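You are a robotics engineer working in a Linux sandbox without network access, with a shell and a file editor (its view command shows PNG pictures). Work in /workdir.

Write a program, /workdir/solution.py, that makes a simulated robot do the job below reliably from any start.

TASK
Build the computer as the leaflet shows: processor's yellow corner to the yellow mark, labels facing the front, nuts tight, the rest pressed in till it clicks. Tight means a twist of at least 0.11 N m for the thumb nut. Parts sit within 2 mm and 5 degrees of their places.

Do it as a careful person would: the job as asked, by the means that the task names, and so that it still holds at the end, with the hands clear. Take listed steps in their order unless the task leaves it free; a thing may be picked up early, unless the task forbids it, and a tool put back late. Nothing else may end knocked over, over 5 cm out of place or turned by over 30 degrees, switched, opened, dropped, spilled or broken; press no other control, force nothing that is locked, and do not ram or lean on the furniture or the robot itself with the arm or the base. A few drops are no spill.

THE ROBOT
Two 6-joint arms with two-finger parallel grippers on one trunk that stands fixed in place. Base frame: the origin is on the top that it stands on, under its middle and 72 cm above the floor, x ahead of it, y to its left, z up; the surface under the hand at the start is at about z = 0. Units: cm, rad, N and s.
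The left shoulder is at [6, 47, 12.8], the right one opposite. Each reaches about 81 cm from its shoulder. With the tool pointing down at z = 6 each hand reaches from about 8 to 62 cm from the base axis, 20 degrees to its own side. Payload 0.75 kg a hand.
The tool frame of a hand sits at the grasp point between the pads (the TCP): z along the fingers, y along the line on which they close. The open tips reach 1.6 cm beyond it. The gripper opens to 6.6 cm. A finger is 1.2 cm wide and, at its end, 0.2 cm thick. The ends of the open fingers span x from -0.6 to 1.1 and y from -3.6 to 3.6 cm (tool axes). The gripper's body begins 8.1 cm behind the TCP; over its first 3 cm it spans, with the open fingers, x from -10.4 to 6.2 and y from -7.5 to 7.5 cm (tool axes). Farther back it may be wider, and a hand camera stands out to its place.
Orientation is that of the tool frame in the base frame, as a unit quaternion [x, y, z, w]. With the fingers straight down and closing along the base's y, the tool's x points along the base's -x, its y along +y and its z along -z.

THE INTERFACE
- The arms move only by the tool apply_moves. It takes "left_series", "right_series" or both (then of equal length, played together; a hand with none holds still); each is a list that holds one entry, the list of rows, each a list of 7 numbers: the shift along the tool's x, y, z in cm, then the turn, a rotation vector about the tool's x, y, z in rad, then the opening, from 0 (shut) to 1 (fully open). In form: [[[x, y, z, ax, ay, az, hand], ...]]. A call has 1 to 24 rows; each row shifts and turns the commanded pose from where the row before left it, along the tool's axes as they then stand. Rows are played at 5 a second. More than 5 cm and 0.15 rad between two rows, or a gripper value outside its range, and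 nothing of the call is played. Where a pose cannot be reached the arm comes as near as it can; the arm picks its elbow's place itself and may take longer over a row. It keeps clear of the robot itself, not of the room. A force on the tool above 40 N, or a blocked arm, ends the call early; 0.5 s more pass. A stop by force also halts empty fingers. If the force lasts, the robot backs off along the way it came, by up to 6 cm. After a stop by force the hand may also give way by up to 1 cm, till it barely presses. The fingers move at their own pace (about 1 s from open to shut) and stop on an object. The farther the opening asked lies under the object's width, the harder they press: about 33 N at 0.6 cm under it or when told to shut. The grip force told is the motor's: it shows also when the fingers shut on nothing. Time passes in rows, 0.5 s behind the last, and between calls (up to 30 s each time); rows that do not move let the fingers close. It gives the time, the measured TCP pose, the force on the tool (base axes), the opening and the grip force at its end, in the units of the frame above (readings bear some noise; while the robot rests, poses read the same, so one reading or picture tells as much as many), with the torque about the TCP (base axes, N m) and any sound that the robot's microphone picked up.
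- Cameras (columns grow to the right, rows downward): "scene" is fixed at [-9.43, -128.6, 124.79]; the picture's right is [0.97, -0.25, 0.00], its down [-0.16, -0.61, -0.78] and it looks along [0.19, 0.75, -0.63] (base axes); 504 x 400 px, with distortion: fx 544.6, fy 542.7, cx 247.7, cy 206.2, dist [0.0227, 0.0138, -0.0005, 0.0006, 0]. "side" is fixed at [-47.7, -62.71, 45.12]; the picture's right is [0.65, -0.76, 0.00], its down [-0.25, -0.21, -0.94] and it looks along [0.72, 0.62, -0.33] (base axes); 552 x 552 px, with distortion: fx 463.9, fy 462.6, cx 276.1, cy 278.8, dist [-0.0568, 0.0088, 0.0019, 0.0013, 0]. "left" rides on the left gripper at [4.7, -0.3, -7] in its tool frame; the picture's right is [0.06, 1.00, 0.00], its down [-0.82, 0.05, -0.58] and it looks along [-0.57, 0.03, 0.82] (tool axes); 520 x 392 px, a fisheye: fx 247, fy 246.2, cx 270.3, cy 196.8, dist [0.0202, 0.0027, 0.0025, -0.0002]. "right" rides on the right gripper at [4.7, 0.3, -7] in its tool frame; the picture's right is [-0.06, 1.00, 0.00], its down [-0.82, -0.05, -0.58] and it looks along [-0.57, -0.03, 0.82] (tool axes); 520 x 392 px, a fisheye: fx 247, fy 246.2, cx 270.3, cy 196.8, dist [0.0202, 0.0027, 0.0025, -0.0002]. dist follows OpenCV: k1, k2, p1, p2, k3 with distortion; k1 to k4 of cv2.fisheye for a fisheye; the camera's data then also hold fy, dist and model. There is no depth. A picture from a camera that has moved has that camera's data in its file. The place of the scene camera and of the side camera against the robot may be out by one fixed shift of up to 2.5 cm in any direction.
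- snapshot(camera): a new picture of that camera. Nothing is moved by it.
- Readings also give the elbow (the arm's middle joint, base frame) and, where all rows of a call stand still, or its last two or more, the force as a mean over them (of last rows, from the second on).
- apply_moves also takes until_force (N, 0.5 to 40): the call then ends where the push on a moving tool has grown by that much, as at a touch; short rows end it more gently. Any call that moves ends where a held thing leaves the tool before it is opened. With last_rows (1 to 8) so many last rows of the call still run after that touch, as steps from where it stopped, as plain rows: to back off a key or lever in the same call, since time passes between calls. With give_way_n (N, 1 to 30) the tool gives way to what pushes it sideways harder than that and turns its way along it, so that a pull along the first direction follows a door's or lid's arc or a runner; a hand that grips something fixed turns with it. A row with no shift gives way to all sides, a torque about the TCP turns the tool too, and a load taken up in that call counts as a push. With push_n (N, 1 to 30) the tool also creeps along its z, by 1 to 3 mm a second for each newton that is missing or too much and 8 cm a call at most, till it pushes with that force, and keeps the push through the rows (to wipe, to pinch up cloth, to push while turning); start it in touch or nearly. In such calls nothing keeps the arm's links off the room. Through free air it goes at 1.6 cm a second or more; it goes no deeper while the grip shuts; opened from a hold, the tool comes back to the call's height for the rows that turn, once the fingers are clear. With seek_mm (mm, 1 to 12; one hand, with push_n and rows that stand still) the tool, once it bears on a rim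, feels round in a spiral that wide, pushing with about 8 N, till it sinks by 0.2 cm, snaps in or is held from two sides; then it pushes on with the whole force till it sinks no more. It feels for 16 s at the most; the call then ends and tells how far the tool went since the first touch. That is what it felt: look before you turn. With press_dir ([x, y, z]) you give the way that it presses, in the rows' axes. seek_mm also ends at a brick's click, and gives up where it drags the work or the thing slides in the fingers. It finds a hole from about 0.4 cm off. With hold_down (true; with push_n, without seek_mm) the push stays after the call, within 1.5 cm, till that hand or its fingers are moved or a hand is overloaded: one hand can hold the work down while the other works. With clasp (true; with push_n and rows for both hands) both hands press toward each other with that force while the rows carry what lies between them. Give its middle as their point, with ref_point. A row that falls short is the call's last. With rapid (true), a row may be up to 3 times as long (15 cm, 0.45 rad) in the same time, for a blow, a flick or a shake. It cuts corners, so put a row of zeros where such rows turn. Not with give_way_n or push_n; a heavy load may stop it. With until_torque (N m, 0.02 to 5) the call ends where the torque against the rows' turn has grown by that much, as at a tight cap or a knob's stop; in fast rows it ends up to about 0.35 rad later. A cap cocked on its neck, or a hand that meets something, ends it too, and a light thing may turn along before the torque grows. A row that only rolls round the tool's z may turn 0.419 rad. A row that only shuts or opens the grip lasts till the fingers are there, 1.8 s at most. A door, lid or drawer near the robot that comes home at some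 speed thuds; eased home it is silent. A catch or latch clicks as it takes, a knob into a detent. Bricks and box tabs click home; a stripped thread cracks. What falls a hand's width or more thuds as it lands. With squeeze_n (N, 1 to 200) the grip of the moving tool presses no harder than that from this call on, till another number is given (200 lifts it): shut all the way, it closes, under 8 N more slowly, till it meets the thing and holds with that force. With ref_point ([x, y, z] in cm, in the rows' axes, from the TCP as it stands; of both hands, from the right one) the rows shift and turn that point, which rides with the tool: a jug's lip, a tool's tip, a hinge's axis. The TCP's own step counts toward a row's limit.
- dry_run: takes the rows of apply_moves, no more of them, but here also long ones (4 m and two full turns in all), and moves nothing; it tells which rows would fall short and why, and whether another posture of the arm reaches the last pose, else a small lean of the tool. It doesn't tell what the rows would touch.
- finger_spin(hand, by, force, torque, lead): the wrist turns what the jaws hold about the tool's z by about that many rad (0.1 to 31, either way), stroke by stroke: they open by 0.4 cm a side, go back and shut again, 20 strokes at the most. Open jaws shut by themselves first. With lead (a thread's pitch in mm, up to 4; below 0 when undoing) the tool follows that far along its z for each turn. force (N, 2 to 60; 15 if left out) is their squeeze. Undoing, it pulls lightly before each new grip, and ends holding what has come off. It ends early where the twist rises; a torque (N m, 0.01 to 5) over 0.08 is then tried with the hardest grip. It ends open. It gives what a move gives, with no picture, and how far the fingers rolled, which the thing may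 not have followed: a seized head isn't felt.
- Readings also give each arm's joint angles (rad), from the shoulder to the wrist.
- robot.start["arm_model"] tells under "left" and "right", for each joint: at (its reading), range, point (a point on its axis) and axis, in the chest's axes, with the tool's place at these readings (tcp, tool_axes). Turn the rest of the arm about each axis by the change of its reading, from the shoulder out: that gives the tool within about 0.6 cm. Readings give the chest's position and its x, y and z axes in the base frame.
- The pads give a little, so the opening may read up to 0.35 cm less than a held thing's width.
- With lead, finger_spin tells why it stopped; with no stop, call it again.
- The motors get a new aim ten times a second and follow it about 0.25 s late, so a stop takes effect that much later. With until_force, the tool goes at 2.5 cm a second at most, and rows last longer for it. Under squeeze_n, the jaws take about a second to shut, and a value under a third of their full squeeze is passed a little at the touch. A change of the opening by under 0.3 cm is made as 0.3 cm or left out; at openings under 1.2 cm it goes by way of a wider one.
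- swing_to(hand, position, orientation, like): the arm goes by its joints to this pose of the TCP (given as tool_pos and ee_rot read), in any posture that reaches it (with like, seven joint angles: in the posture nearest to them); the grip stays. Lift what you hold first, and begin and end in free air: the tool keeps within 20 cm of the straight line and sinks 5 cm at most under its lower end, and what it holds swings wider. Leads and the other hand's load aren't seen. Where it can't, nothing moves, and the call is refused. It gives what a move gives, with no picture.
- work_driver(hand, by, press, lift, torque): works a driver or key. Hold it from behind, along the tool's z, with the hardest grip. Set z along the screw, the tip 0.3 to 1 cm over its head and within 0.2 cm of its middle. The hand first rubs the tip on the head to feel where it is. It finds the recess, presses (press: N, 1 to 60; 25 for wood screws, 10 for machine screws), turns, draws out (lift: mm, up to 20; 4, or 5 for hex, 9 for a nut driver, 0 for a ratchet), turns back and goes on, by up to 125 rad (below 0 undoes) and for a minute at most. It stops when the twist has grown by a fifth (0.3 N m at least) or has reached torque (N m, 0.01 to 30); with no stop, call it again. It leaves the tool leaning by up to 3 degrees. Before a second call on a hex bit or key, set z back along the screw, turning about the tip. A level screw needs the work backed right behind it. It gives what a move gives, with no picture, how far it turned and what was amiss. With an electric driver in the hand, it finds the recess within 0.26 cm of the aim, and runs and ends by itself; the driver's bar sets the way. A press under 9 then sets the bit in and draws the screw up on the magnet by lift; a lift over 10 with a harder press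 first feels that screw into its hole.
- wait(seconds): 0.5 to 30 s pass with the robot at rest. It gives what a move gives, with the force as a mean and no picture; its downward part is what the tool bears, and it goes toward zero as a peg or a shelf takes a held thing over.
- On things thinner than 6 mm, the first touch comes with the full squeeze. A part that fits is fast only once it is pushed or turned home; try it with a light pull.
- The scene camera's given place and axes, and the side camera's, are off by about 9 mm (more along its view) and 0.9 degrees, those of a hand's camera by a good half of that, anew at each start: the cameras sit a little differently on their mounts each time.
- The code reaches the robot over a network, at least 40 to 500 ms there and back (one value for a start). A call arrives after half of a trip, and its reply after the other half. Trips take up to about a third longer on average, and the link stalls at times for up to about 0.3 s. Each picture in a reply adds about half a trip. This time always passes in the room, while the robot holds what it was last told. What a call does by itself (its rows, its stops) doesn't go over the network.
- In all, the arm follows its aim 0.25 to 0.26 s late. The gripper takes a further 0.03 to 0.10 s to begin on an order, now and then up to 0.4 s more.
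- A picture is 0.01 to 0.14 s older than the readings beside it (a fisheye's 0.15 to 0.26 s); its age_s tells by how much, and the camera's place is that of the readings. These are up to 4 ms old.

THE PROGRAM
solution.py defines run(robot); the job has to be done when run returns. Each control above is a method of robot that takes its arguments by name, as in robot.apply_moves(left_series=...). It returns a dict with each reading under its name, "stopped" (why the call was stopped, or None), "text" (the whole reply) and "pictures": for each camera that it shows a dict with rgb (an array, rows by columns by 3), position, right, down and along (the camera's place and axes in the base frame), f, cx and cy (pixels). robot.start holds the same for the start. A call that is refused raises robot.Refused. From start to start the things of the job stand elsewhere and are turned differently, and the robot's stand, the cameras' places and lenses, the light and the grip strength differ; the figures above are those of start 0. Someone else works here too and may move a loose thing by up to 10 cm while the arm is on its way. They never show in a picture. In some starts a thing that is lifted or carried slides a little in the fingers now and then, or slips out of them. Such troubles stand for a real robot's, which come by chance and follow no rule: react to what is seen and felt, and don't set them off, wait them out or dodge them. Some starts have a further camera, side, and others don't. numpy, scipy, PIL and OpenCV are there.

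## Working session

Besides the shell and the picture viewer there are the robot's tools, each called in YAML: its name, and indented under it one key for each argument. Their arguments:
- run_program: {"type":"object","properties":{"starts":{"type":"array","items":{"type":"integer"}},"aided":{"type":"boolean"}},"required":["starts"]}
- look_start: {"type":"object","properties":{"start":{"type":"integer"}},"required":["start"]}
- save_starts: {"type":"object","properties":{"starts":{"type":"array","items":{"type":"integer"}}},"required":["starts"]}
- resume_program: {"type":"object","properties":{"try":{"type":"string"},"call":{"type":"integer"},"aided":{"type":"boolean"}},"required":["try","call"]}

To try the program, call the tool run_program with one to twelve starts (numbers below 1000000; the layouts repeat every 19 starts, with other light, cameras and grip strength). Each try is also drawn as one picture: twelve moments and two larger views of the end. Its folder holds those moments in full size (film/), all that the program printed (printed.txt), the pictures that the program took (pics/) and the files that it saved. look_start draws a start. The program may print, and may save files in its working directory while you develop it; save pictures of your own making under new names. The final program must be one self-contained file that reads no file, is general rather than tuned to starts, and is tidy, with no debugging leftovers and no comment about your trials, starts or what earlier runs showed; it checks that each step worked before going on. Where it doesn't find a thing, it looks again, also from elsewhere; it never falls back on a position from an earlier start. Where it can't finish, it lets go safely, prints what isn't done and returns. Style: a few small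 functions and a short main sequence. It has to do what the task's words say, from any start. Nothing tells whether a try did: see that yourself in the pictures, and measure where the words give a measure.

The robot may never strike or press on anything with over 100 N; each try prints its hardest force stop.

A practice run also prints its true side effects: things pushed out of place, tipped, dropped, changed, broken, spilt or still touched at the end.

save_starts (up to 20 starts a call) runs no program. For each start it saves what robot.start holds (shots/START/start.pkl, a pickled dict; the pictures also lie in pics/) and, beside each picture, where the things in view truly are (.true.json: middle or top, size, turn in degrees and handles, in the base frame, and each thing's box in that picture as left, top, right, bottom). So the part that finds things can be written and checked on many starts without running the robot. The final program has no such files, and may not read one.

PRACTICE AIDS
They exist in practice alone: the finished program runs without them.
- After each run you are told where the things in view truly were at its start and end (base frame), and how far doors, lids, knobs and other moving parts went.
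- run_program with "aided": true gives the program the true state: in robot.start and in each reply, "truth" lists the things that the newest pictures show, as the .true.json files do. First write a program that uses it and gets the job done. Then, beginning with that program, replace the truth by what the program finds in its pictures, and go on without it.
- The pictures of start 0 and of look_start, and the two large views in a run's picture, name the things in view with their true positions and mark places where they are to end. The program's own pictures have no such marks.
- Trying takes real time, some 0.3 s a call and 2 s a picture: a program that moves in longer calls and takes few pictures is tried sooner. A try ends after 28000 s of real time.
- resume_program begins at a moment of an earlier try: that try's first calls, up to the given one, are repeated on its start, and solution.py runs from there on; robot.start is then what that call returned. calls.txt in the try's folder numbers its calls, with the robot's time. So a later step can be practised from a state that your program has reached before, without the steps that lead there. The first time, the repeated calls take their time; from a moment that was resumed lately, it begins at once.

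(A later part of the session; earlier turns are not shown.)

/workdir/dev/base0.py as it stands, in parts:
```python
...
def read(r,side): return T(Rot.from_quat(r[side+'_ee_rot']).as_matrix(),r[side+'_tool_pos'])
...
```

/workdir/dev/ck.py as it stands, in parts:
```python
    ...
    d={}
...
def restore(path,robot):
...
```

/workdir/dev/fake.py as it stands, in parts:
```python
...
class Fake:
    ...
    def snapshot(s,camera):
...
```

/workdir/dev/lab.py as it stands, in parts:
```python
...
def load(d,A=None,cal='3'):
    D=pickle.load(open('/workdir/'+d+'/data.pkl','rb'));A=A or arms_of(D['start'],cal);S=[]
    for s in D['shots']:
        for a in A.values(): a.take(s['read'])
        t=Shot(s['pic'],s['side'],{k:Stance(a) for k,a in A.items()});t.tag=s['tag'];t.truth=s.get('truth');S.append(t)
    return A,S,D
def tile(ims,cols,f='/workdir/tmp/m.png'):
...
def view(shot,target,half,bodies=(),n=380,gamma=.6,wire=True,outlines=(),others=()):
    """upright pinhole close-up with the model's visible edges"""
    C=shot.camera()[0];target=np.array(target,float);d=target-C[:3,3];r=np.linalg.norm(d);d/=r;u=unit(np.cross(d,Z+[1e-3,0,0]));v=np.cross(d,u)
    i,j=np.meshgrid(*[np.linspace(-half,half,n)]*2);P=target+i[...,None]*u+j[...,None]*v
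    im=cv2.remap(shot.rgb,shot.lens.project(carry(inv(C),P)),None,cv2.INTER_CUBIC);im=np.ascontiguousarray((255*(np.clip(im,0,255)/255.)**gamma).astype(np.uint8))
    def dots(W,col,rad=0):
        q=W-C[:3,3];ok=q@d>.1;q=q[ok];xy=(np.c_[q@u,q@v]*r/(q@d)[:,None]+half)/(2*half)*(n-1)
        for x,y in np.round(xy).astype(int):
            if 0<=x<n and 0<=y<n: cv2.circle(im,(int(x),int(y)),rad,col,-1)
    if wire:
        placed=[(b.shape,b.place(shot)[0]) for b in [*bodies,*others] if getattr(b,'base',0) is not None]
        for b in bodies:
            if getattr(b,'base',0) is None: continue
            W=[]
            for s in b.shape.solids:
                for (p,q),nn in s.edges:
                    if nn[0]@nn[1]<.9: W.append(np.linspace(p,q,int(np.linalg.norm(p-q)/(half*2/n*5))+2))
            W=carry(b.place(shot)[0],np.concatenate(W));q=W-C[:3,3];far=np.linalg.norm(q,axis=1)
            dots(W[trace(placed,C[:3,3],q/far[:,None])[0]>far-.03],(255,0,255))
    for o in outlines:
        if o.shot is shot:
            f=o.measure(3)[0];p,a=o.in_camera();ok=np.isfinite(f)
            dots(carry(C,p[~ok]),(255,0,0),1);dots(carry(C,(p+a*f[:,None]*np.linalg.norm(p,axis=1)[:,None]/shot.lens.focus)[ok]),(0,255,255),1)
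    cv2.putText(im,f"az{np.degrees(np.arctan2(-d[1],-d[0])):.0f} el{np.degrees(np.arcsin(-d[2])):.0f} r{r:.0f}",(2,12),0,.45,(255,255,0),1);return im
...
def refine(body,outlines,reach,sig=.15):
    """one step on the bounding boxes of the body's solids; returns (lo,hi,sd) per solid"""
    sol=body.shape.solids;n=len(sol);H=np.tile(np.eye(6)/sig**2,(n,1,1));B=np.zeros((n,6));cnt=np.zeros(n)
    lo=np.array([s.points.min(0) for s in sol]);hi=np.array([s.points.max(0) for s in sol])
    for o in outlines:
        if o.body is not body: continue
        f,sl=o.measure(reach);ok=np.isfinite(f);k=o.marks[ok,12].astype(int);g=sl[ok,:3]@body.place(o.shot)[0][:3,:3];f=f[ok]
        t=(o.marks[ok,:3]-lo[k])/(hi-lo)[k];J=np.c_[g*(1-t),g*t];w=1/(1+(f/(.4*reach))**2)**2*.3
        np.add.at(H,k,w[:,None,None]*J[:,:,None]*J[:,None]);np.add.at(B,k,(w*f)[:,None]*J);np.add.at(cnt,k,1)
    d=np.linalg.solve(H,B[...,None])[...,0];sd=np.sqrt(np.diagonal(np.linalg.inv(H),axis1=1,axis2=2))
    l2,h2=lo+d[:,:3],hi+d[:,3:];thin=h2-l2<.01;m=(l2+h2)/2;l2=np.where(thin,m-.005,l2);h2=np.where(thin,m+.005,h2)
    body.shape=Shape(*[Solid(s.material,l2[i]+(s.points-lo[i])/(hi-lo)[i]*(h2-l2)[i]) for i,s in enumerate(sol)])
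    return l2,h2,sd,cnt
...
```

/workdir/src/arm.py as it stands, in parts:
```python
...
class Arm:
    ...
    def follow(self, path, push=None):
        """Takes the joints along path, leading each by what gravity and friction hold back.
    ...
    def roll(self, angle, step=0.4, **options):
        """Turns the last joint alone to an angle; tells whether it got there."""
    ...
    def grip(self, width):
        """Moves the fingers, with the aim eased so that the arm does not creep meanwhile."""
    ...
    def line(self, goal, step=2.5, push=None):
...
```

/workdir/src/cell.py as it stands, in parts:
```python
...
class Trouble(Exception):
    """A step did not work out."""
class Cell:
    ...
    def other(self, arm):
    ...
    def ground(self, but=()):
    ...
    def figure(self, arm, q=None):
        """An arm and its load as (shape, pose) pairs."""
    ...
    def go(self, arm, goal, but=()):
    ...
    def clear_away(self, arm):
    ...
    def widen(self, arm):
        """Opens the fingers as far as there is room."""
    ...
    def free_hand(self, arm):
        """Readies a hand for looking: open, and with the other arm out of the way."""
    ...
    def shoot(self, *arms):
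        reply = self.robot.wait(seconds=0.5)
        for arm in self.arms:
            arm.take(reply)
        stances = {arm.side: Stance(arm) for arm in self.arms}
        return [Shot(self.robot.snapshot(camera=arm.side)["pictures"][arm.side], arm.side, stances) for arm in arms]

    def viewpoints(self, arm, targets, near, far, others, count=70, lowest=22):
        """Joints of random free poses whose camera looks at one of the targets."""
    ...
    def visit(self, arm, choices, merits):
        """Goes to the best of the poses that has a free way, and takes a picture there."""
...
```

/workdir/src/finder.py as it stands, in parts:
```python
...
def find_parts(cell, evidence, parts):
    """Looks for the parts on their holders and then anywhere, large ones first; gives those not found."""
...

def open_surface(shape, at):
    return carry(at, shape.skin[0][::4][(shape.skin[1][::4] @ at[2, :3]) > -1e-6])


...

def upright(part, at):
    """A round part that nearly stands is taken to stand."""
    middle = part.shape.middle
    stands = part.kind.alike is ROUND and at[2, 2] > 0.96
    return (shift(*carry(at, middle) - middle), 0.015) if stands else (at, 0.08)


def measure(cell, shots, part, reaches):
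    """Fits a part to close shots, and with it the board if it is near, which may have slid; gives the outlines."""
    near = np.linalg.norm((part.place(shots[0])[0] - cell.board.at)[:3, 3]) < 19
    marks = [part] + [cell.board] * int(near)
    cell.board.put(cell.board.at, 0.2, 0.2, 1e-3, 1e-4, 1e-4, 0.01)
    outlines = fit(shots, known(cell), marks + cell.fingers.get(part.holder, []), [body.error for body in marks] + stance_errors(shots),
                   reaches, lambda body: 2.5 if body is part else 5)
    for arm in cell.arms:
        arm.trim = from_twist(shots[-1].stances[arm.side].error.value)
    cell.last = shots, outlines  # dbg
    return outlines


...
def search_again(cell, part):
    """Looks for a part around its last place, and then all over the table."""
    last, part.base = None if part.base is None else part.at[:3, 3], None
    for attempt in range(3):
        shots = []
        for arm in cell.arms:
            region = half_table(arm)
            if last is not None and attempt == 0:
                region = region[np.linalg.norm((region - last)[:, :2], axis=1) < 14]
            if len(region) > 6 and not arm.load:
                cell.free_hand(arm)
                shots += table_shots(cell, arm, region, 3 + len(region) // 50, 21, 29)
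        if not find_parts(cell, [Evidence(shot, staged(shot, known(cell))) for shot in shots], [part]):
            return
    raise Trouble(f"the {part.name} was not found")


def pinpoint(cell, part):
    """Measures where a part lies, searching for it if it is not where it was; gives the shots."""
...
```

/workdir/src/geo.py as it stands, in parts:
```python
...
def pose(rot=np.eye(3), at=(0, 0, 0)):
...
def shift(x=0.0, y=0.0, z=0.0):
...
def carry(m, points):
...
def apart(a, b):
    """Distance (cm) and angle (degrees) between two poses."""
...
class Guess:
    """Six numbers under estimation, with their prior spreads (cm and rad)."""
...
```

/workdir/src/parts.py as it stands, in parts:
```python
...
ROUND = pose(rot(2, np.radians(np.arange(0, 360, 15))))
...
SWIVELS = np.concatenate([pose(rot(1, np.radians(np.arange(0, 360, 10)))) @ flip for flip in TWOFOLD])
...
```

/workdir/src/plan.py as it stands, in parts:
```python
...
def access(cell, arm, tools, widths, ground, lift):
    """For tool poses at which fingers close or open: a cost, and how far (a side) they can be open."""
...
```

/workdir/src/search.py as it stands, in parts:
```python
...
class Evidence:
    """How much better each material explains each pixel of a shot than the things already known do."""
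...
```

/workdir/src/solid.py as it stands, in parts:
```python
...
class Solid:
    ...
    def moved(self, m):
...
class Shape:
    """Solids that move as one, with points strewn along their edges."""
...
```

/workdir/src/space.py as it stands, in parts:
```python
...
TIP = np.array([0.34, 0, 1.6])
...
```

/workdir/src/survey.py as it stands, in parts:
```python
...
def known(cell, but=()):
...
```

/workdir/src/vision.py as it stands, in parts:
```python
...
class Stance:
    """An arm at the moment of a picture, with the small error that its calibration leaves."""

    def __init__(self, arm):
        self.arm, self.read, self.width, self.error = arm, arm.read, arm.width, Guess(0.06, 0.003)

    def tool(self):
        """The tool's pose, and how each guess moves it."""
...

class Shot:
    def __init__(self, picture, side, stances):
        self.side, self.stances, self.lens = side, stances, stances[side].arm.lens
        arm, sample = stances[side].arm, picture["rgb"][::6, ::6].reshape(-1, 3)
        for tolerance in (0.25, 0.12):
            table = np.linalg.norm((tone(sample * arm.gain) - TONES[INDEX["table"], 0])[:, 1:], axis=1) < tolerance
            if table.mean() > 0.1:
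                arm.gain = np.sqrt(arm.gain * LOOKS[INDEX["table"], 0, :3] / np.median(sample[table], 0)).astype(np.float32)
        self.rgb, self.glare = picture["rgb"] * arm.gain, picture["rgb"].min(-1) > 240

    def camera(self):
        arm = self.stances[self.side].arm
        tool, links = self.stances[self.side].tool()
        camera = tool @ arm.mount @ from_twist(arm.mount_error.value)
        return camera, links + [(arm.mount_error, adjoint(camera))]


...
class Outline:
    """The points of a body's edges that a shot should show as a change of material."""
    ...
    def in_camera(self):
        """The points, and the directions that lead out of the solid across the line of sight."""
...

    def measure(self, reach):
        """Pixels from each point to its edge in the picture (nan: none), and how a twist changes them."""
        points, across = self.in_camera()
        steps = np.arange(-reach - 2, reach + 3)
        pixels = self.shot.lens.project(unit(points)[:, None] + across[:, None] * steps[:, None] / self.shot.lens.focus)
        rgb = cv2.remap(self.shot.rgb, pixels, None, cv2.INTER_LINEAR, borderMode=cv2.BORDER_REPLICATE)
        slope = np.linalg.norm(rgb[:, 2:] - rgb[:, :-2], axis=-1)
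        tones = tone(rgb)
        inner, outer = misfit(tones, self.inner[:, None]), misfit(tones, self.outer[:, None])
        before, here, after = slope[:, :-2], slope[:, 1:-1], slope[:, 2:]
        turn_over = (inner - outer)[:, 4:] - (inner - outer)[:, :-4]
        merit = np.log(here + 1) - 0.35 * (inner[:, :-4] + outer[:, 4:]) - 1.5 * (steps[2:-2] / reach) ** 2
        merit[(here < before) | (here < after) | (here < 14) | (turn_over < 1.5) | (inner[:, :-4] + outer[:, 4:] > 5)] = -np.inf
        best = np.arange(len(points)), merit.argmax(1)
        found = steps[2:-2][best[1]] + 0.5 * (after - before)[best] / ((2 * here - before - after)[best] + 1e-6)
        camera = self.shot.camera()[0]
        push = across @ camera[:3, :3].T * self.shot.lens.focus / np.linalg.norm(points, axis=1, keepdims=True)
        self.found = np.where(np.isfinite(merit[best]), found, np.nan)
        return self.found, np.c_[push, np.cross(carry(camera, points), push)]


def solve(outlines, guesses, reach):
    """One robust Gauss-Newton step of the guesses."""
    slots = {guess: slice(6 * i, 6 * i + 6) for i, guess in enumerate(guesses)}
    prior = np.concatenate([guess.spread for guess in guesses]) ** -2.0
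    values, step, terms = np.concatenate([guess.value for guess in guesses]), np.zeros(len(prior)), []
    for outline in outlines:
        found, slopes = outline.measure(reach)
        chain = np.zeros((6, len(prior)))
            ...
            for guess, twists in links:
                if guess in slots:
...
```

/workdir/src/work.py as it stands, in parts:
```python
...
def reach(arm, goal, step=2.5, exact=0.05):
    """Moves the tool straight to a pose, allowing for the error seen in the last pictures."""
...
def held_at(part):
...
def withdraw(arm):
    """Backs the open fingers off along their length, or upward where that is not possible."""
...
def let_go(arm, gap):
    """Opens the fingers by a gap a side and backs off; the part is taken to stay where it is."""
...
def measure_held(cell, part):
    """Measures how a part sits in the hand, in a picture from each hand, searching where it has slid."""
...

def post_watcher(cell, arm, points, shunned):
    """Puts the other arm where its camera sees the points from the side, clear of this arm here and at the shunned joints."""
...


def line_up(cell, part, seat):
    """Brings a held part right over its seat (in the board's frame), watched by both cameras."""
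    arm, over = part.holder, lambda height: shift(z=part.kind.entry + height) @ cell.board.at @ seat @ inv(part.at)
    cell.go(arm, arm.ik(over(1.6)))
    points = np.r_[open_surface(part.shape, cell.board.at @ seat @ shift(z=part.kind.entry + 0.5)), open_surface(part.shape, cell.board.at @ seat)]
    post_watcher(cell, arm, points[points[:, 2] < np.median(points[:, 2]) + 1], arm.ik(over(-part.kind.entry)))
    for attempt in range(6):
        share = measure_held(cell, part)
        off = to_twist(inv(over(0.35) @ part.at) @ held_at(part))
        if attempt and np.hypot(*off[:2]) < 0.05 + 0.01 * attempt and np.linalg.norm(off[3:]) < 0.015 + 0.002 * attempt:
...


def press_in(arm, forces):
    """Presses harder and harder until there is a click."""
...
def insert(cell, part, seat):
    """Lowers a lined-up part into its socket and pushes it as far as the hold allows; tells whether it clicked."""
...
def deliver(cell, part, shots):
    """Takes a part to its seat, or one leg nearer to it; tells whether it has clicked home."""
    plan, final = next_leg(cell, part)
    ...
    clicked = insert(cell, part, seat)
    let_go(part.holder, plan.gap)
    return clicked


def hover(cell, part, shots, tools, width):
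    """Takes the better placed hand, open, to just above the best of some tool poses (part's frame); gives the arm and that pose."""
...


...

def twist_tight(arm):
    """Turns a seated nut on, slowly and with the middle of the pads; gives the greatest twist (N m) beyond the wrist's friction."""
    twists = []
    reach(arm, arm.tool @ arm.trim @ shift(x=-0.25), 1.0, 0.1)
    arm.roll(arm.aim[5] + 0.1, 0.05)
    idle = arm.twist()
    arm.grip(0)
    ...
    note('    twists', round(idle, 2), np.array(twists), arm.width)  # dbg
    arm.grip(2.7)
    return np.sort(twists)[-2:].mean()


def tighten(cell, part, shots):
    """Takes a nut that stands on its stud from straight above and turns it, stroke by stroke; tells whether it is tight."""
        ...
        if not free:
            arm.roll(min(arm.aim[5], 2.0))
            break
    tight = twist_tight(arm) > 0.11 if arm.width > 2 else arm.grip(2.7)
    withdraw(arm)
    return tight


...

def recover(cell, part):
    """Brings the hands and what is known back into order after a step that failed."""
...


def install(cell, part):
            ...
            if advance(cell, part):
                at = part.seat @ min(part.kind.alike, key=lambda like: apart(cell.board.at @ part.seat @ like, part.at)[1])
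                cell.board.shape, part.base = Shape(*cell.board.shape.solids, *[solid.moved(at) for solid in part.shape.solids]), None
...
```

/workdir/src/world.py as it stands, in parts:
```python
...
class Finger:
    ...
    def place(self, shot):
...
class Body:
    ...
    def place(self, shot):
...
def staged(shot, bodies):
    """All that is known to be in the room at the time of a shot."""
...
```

View /workdir/tmp/m.png

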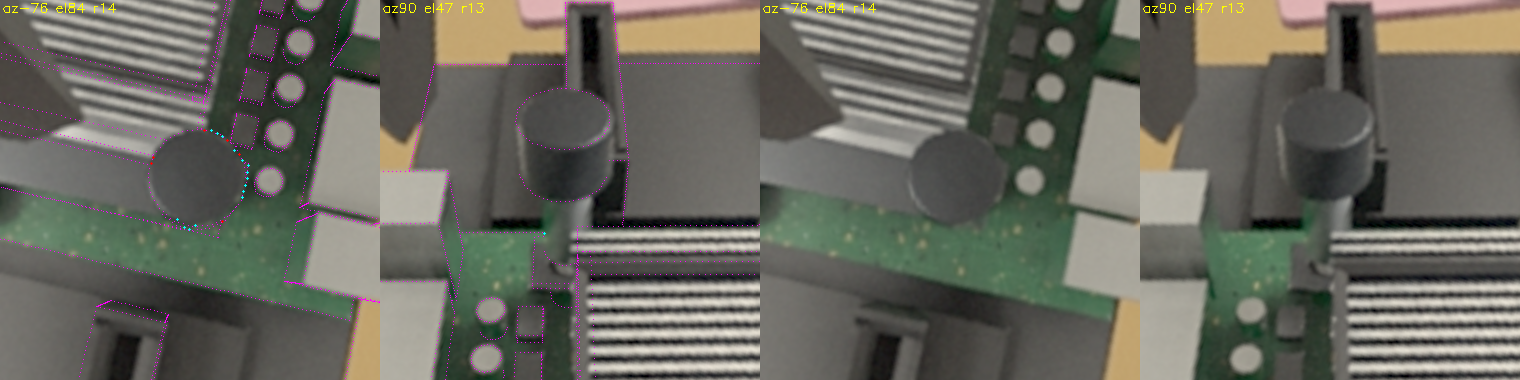

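```bash
cd /workdir; python - <<'E'
s=open('src/vision.py').read()
s=s.replace('''    def __init__(self, arm):
        self.arm, self.read, self.width, self.error = arm, arm.read, arm.width, Guess(0.06, 0.003)
''','''    def __init__(self, arm, q=None):
        self.arm, self.error = arm, Guess(0.06, 0.003)
        self.read, self.width = (arm.read, arm.width) if q is None else (q - arm.offset.value, 6.6)
''')
s=s.replace('''class Shot:
    def __init__(self, picture, side, stances):
        self.side, self.stances, self.lens = side, stances, stances[side].arm.lens
        arm, sample = stances[side].arm, picture["rgb"][::6, ::6].reshape(-1, 3)
''','''class Shot:
    """A picture from a hand's camera, taken or only thought of."""

    def __init__(self, side, stances):
        self.side, self.stances, self.lens = side, stances, stances[side].arm.lens

    def expose(self, picture):
        """Takes in the picture, with the table's colour as the white balance."""
        arm, sample = self.stances[self.side].arm, picture["rgb"][::6, ::6].reshape(-1, 3)
''')
s=s.replace('''picture["rgb"].min(-1) > 240
''','''picture["rgb"].min(-1) > 240
        return self
''')
s=s.replace('''    def measure(self, reach):
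        """Pixels from each point to its edge in the picture (nan: none), and how a twist changes them."""
''','''    def slopes(self, about=0):
        """By how many pixels a twist of the body moves each point across its edge."""
        (points, across), camera = self.in_camera(), self.shot.camera()[0]
        push = across @ camera[:3, :3].T * self.shot.lens.focus / np.linalg.norm(points, axis=1, keepdims=True)
        return np.c_[push, np.cross(carry(camera, points) - about, push)]

    def measure(self, reach):
        """Pixels from each point to its edge in the picture (nan: none)."""
''')
s=s.replace('''        camera = self.shot.camera()[0]
        push = across @ camera[:3, :3].T * self.shot.lens.focus / np.linalg.norm(points, axis=1, keepdims=True)
        self.found = np.where(np.isfinite(merit[best]), found, np.nan)
        return self.found, np.c_[push, np.cross(carry(camera, points), push)]
''','''        self.found = np.where(np.isfinite(merit[best]), found, np.nan)
        return self.found
''')
s=s.replace("found, slopes = outline.measure(reach)","found, slopes = outline.measure(reach), outline.slopes()")
open('src/vision.py','w').write(s)

s=open('src/cell.py').read()
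s=s.replace('''Shot(self.robot.snapshot(camera=arm.side)["pictures"][arm.side], arm.side, stances) for''','''Shot(arm.side, stances).expose(self.robot.snapshot(camera=arm.side)["pictures"][arm.side]) for''')
open('src/cell.py','w').write(s)

s=open('src/finder.py').read()
i=s.index('def open_surface');j=s.index('def upright')
s=s[:i]+'''def insight(cell, arm, q, part):
    """What a picture from q (None: from here) would tell of a part's pose, as an information matrix."""
    shot = Shot(arm.side, {one.side: Stance(one, q if one is arm else None) for one in cell.arms})
    slopes = Outline(shot, part, staged(shot, known(cell)), 3).slopes(carry(part.place(shot)[0], part.shape.middle))
    slopes[:, 3:] /= np.linalg.norm(part.shape.high - part.shape.low) / 2
    return slopes.T @ slopes / 400


def telling_shots(cell, arm, part, choices, count, have=0):
    """Pictures from those of the poses that add most to what is known of a part's pose."""
    gains, shots = np.array([insight(cell, arm, q, part) for q in choices]).reshape(-1, 6, 6), []
    for _ in range(count):
        merits = np.linalg.slogdet(np.eye(6) + have + gains)[1] + RANDOM.normal(size=len(gains)) * 0.15
        shots.append(cell.visit(arm, choices, merits - 0.25 * np.abs(choices - arm.joints).max(1)))
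        have = have + 3 * insight(cell, arm, None, part)
    return shots


def close_shots(cell, part, count):
    """Pictures of a lying part from different sides, taken by the nearer arm."""
    middle, near = carry(part.at, part.shape.middle), 12 + 0.5 * (part.shape.high - part.shape.low).max()
    arm = min(cell.arms, key=lambda arm: np.linalg.norm(arm.root - middle))
    cell.free_hand(arm)
    return telling_shots(cell, arm, part, cell.viewpoints(arm, middle[None], near, near + 8, [], 50, 35), count)


'''+s[j:]
s=s.replace("if not find_parts(cell, [Evidence(shot","if shots and not find_parts(cell, [Evidence(shot")
s=s.replace("if len(region) > 6 and not arm.load:","if len(region) > 6:")
s=s.replace('''def measure(cell, shots, part, reaches):
    """Fits a part to close shots, and with it the board if it is near, which may have slid; gives the outlines."""
    near = np.linalg.norm((part.place(shots[0])[0] - cell.board.at)[:3, 3]) < 19
    marks = [part] + [cell.board] * int(near)
''','''def measure(cell, shots, part, reaches):
    """Fits a part (if any) to close shots, and the board if that is near, as it may have slid; gives the outlines."""
    near = not part or np.linalg.norm((part.place(shots[0])[0] - cell.board.at)[:3, 3]) < 19
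    marks, fingers = [body for body in (part, near and cell.board) if body], cell.fingers.get(part and part.holder, [])
''')
s=s.replace("marks + cell.fingers.get(part.holder, [])","marks + fingers")
open('src/finder.py','w').write(s)

s=open('src/work.py').read()
i=s.index('def post_watcher');j=s.index('    for attempt in range(6):\n        share = measure_held(cell, part)\n        off')
s=s[:i]+'''def line_up(cell, part, seat):
    """Brings a held part right over its seat (in the board's frame), watched by both cameras."""
    arm, over = part.holder, lambda height: shift(z=part.kind.entry + height) @ cell.board.at @ seat @ inv(part.at)
    cell.go(arm, arm.ik(over(1.6)))
    watcher, foot = cell.other(arm), held_at(part)[None, :3, 3]
    shunned = cell.figure(arm) + cell.figure(arm, arm.ik(over(-part.kind.entry)))
    choices = np.concatenate([cell.viewpoints(watcher, foot, near, near + 8, shunned, 30, 15) for near in (13, 21)])
    telling_shots(cell, watcher, part, choices, 1, insight(cell, arm, None, part))
'''+s[j:]
s=s.replace('''    """Takes a part to its seat, or one leg nearer to it; tells whether it has clicked home."""''','''    """Takes a part to its seat and fastens it, or takes it one leg nearer; tells whether it is fast."""''')
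s=s.replace('''    let_go(part.holder, plan.gap)
    return clicked
''','''    let_go(part.holder, plan.gap)
    mark(cell, 'let')  # dbg
    return clicked or fasten(cell, part)
''')
i=s.index('def hover');j=s.index('def twist_tight')
s=s[:i]+'''def hover(cell, part, tools, width):
    """Takes the better placed hand, open, to just above the best of some tool poses (part's frame); gives the arm and that pose."""
    poses = (seating(cell, part) @ part.kind.alike)[:, None] @ tools
    poses = shift(z=np.clip(offset(cell, part)[1], 0, part.kind.entry)) @ poses[poses[..., 2, 2] < -0.85]
    costs = [access(cell, arm, cell.board.at @ poses, np.full(len(poses), width), cell.ground([part]), 3)[0] + 10 * poses[:, 2, 2] for arm in cell.arms]
    side, number = np.unravel_index(np.argmin(costs), np.shape(costs))
    if not np.isfinite(costs[side][number]):
        raise Trouble(f"no way to get at the {part.name}")
    arm = cell.arms[side]
    cell.clear_away(cell.other(arm))
    cell.go(arm, arm.ik(shift(z=2.8) @ cell.board.at @ poses[number]))
    cell.widen(arm)
    measure(cell, cell.shoot(arm), None, (8, 5, 3, 2))
    return arm, cell.board.at @ poses[number]


def press_home(cell, part):
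    """Presses a part that lies in its socket with two fingertips; tells whether it clicked."""
    spot, axis, spread = part.kind.presser
    arm, aim = hover(cell, part, pose(np.roll(np.eye(3), axis - 1, 0), spot + 0.4 * Z) @ SWIVELS @ shift(*-TIP), spread)
    arm.grip(spread)
    reach(arm, aim, 1.0, 0.1)
    arm.clicked = False
    arm.line(shift(z=-0.4) @ arm.tool, 0.5, 0 * Z)
    press_in(arm, range(6, 31, 6))
    note(' pressed')  # dbg
    withdraw(arm)
    return arm.clicked


'''+s[j:]
i=s.index('def tighten');j=s.index('def recover')
s=s[:i]+'''def tighten(cell, part):
    """Takes a nut that stands on its stud from straight above and turns it, stroke by stroke; tells whether it is tight."""
    arm, aim = hover(cell, part, (shift(z=4.45) @ DOWN @ shift(x=-0.08))[None], 1.77)
    arm.grip(2.7)
    reach(arm, shift(z=1.3) @ aim, 1.0, 0.12)
    reach(arm, aim, 1.0, 0.06)
    height, lowest, tight = arm.tool[2, 3], part.seat[2, 3] + 4.45 - arm.trim[2, 3], False
    for stroke in range(14):
        arm.roll(-2.85)
        arm.grip(0)
        if not 1.4 < arm.width < 2.0:
            break
        height = max(height - 0.06, lowest)
        arm.line(shift(z=height - arm.tool[2, 3]) @ arm.tool, push=-1.5 * Z)
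        free = arm.roll(2.85, until_torque=0.08)
        arm.follow([arm.joints], 0 * Z)
        note(f"    {stroke} {arm.read[5]:.1f} {arm.tool[2, 3] - height:.2f}", end='')  # dbg
        arm.grip(2.7)
        tight = not free and twist_tight(arm) > 0.11
        if tight:
            break
    arm.grip(2.7)
    withdraw(arm)
    return tight


def fasten(cell, part):
    """Presses or screws home a part that lies loose at its seat; tells whether that was done."""
    return tighten(cell, part) if part.shape is NUT else part.kind.presser and press_home(cell, part)


def seating(cell, part):
    """The seat of a part in the board's frame, turned as the part lies."""
    return min(part.seat @ part.kind.alike, key=lambda seat: apart(cell.board.at @ seat, part.at)[1])


def offset(cell, part):
    """How a lying part is off its seat: sideways and upward (cm) and in angle (degrees)."""
    off = inv(cell.board.at @ seating(cell, part)) @ part.at
    return np.hypot(*off[:2, 3]), off[2, 3], np.degrees(np.arccos(min(off[2, 2], 1))) if part.kind.alike is ROUND else apart(off, np.eye(4))[1]


def advance(cell, part):
    """Takes the next step with a part, by where it is; tells whether it is built in."""
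    if part.holder:
        return deliver(cell, part, None)
    shots = pinpoint(cell, part)
    aside, up, angle = offset(cell, part)
    if aside < 3: note('  seen', np.array([aside, up, angle]))  # dbg
    if part.shape in (PROCESSOR, SINK):
        return (aside < 0.15 and up < 0.1 and angle < 2.5) or deliver(cell, part, shots)
    return fasten(cell, part) if aside < 0.35 and up < part.kind.entry + 0.2 and angle < 10 else deliver(cell, part, shots)


'''+s[j:]
s=s.replace("at = part.seat @ min(part.kind.alike, key=lambda like: apart(cell.board.at @ part.seat @ like, part.at)[1])","at = seating(cell, part)")
s=s.replace('''    reach(arm, arm.tool @ arm.trim @ shift(x=-0.25), 1.0, 0.1)
    arm.roll(arm.aim[5] + 0.1, 0.05)
''','''    arm.roll(min(arm.aim[5], 2.0))
    centred = arm.tool @ arm.trim
    reach(arm, centred @ shift(x=-0.25), 1.0, 0.1)
    arm.roll(arm.aim[5] + 0.1, 0.05)
''')
s=s.replace('''    arm.grip(2.7)
    return np.sort''','''    arm.grip(2.7)
    reach(arm, centred, 1.0, 0.1)
    return np.sort''')
open('src/work.py','w').write(s)
s=open('dev/lab.py').read()
s=s.replace("t=Shot(s['pic'],s['side'],{k:Stance(a) for k,a in A.items()});","t=Shot(s['side'],{k:Stance(a) for k,a in A.items()}).expose(s['pic']);").replace("o.measure(3)[0]","o.measure(3)").replace("f,sl=o.measure(reach);","f,sl=o.measure(reach),o.slopes();")
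open('dev/lab.py','w').write(s)
E
cat > solution.py <<'E'
import sys; sys.path.insert(0,'/workdir/dev')
from ex import *
def first(r,cell,more):
    for p in cell.parts[:4]:
        cell.board.shape,p.base=Shape(*cell.board.shape.solids,*[s.moved(p.seat) for s in p.shape.solids]),None
def run(robot): go(robot,'020_start14/in4',419,range(4,9),first)
E
sed -i 's/    for _ in range(10):\n        try/XX/' src/work.py; sed -i '0,/    for _ in range(10):/s//    for _ in range(4):/' src/work.py; grep -n "range(4):" src/work.py
```

```text
317:    for _ in range(4):
```

resume_program:
  try: "020_start14"
  call: 419

```text
start 14: the program ran to its end; ended at 1619 s after 502 calls; force stops 0; side effects: pc nut is still touched; picture: runs/027_start14/film.png
truly, at the start (base frame, cm): processor middle [23.1, -21.8, 1.5], turned -1.0 degrees; heat sink middle [53.3, -38.7, 1.7], turned 47.0 degrees; thumb nut middle [28.7, -17.2, 1.5], turned 155.0 degrees; thumb nut middle [29.3, -22.3, 2.6], turned -81.0 degrees; thumb nut middle [29.8, -25.8, 2.6], turned -81.0 degrees; thumb nut middle [30.4, -29.2, 2.6], turned -81.0 degrees; cooling fan middle [25.5, -36.6, 1.4], turned -22.0 degrees; memory stick middle [30.1, 35.5, 2.3], turned 25.0 degrees; memory stick middle [32.0, 31.4, 2.3], turned 25.0 degrees; graphics card middle [25.9, 44.7, 4.1], turned -65.0 degrees; network card middle [28.5, 40.5, 3.7], turned -65.0 degrees; disk drive middle [34.9, -32.6, 5.6], turned -81.0 degrees; disk drive middle [39.5, -31.8, 5.6], turned -81.0 degrees; coin cell middle [23.8, -26.5, 1.5], turned -81.0 degrees; beeper middle [16.3, -2.4, 0.6], turned 178.0 degrees; mainboard frame middle [33.8, 4.0, 2.5], turned -90.0 degrees
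truly, at the end (base frame, cm): heat sink middle [35.7, 4.8, 4.4], turned 90.0 degrees; thumb nut middle [38.4, 9.7, 7.7], turned -134.0 degrees; thumb nut middle [32.6, 0.0, 5.3], turned 105.0 degrees; thumb nut middle [32.6, 9.4, 5.4], turned 58.0 degrees; thumb nut middle [38.6, 0.0, 5.3], turned -101.0 degrees; cooling fan middle [25.3, -36.5, 1.4], turned -21.0 degrees; memory stick middle [30.1, 35.5, 2.3], turned 25.0 degrees; memory stick middle [32.0, 31.4, 2.3], turned 25.0 degrees; graphics card middle [25.9, 44.7, 4.1], turned -65.0 degrees; network card middle [28.5, 40.5, 3.7], turned -65.0 degrees; disk drive middle [34.6, -32.4, 5.6], turned -80.0 degrees; disk drive middle [39.1, -31.6, 5.6], turned -80.0 degrees; coin cell middle [29.0, 18.3, 2.2], turned -85.0 degrees; beeper middle [25.8, 13.7, 2.6], turned -121.0 degrees; mainboard frame middle [33.8, 4.0, 2.5], turned -90.0 degrees; leaflet middle [58.6, 11.8, 13.3], turned -96.0 degrees
  seen [0.05 0.48 0.1 ]
    0 2.8 -0.03    1 2.8 -0.15    2 2.8 0.08    3 2.8 -0.05    4 2.8 0.26    5 2.8 0.42    6 1.4 0.25    twists 0.0 [ 0.02  0.05 -0.    0.02] 0.0
    7 -2.8 0.63    twists 0.05 [-0.01 -0.06 -0.04 -0.06] 0.0
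    8 -2.7 0.72    twists -0.03 [0.21 0.21 0.22 0.25 0.25 0.25 0.25 0.26] 1.62
thumb nut r 1.0 tilt 20 
  lined 4 0.68 [ 0.07 -0.03 -0.27] [-0.1  0.1 -0.1] tip [-0.03  0.17  2.84]
    entered [-0.01 -0.05  0.45]    6N 4.59 10   height [ 0.   -0.04  0.45]
    0 2.8 0.05    1 2.8 -0.11    2 2.8 -0.12    3 2.8 -0.09    4 2.8 -0.06    5 2.8 -0.06    6 0.7 -0.03    twists 0.0 [0.22 0.18 0.22 0.12 0.07] 1.65
thumb nut r 0.0 tilt 0 
  lined 2 0.68 [0.05 0.02 0.14] [0.5 0.1 0. ] tip [0.01 0.03 2.69]
    entered [0.05 0.03 0.85]    6N 4.44 8   height [-0.08 -0.07  0.52]
    0 2.8 -0.06    1 2.8 -0.07    2 2.8 -0.04    3 2.8 -0.19    4 2.8 -0.07    5 2.8 -0.04    6 1.4 -0.06    twists 0.05 [0.08 0.12 0.14 0.13 0.15 0.18 0.22 0.15] 1.62
thumb nut r 7.5 tilt 50 
    searched 0.25 0.36 [ 0.71  0.06  0.36 -0.04  0.38 -0.05]
    searched 0.22 0.14 [ 0.03  0.02  0.3   0.05  0.03 -0.06]
thumb nut: trying again, as the thumb nut is not seen in the hand
thumb nut r 2.3 tilt 50 
    searched 0.11 0.23 [ 0.41 -0.08 -0.24 -0.09 -0.48  0.  ]
thumb nut: trying again, as the thumb nut is not seen in the hand
thumb nut r 2.3 tilt 50 
  lined 4 0.52 [ 0.01 -0.06  0.13] [-0.5  0.  -0.1] tip [0.01 0.07 3.4 ]
    entered [0.07 0.3  1.07]    6N 5.76 9   height [0.15 0.41 1.07]
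thumb nut: trying again, as the thumb nut did not go in
thumb nut r 2.3 tilt 50 
  lined 3 0.5 [-0.03 -0.    0.15] [-0.8 -0.2  0.1] tip [0.01 0.06 3.35]
    entered [0.1  0.33 1.14]    6N 5.78 9   height [0.14 0.4  1.14]
thumb nut: trying again, as the thumb nut did not go in
Traceback (most recent call last):
  File "/workdir/dev/ex.py", line 22, in go
    for k in ks: CUR[0]=k;install(cell,cell.parts[k]);MARK(cell,'in')
                          ~~~~~~~^^^^^^^^^^^^^^^^^^^^
  File "/workdir/src/work.py", line 327, in install
    raise Trouble(f"the {part.name} could not be built in")
cell.Trouble: the thumb nut could not be built in
```

```bash
cd /workdir/dev; cat ../runs/027_start14/ck.txt | tr '\n' ' '; cat > v5.py <<'E'
from lab import *
from work import *
import ck
ims=[]
for f in sys.argv[2:]:
    cell,more=ck.restore('/workdir/runs/'+f+'.ck',None);shots,outl=more['last'];p=more['part']
    c=carry(p.place(shots[0])[0] if p.base is not None else cell.board.at@p.seat,p.shape.middle)
    B=[b for b in cell.bodies[3:]]+cell.fingers[cell.arms[0]]+cell.fingers[cell.arms[1]]
    ims+=[view(s,c-.4*Z,float(sys.argv[1]),B,int(os.environ.get('N',380)),outlines=[o for o in outl if o.body is p]) for s in shots[-2:]]
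tile(ims,min(4,len(ims)))
E
python v5.py 4 027_start14/trouble7 027_start14/over7b
```

```text
in4 531 over5 600 let5 605 in5 676 over6 724 let6 729 in6 796 trouble7 840 trouble7b 847 over7 885 trouble7c 889 over7b 917 trouble7d 921 end7 921 
```

View /workdir/tmp/m.png

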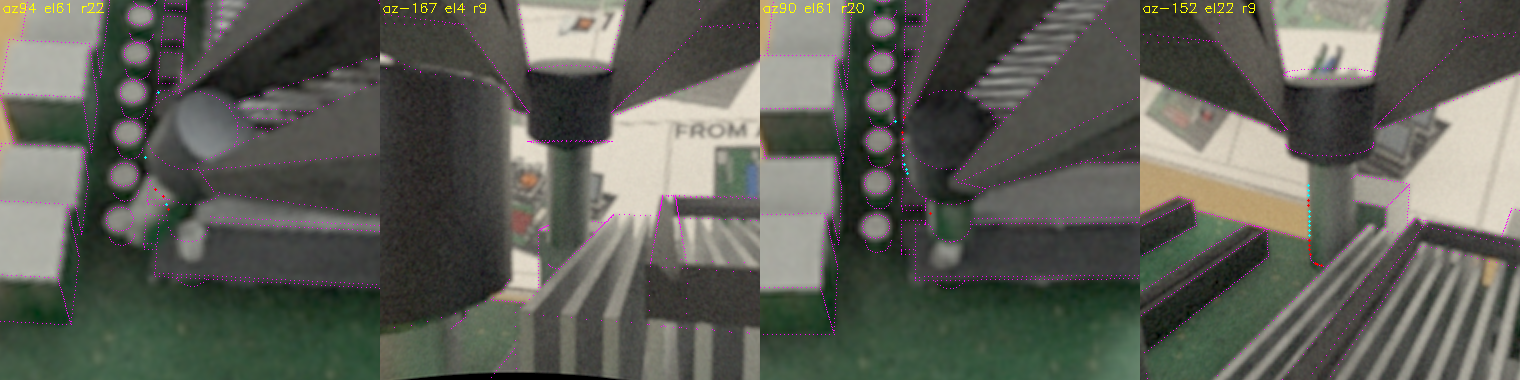

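```bash
cd /workdir; ls; wc -l src/*.py dev/*.py 2>/dev/null
```

```text
dev
exp.py
mont.py
pics
runs
shots
solution.py
src
start0
summ.py
tmp
   194 src/arm.py
   150 src/cell.py
   193 src/finder.py
    85 src/geo.py
    53 src/model.py
    71 src/parts.py
   123 src/plan.py
   124 src/search.py
   118 src/solid.py
    57 src/space.py
    85 src/survey.py
   153 src/vision.py
   327 src/work.py
    93 src/world.py
    16 dev/an.py
    39 dev/base0.py
    27 dev/c1.py
    12 dev/c2.py
    18 dev/cam0.py
    25 dev/ck.py
    24 dev/cm.py
    34 dev/collect.py
    24 dev/ex.py
    40 dev/fake.py
    31 dev/fitk.py
    25 dev/fr.py
     5 dev/fr2.py
    11 dev/fr3.py
    18 dev/fr4.py
    18 dev/g1.py
    14 dev/g10.py
    18 dev/g2.py
    19 dev/g3.py
    20 dev/g4.py
    41 dev/g5.py
    31 dev/g6.py
    34 dev/g7.py
    12 dev/g8.py
     9 dev/g9.py
    15 dev/hook.py
    14 dev/kin0.py
   103 dev/lab.py
     9 dev/lg.py
     7 dev/o2.py
    33 dev/ortho.py
    57 dev/sfm.py
    26 dev/t1.py
    10 dev/t2.py
    11 dev/t3.py
    21 dev/t4.py
    10 dev/t5.py
    13 dev/t6.py
    16 dev/v1.py
     5 dev/v2.py
     5 dev/v3.py
    10 dev/v5.py
     8 dev/v6.py
    10 dev/v7.py
  2774 total
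```

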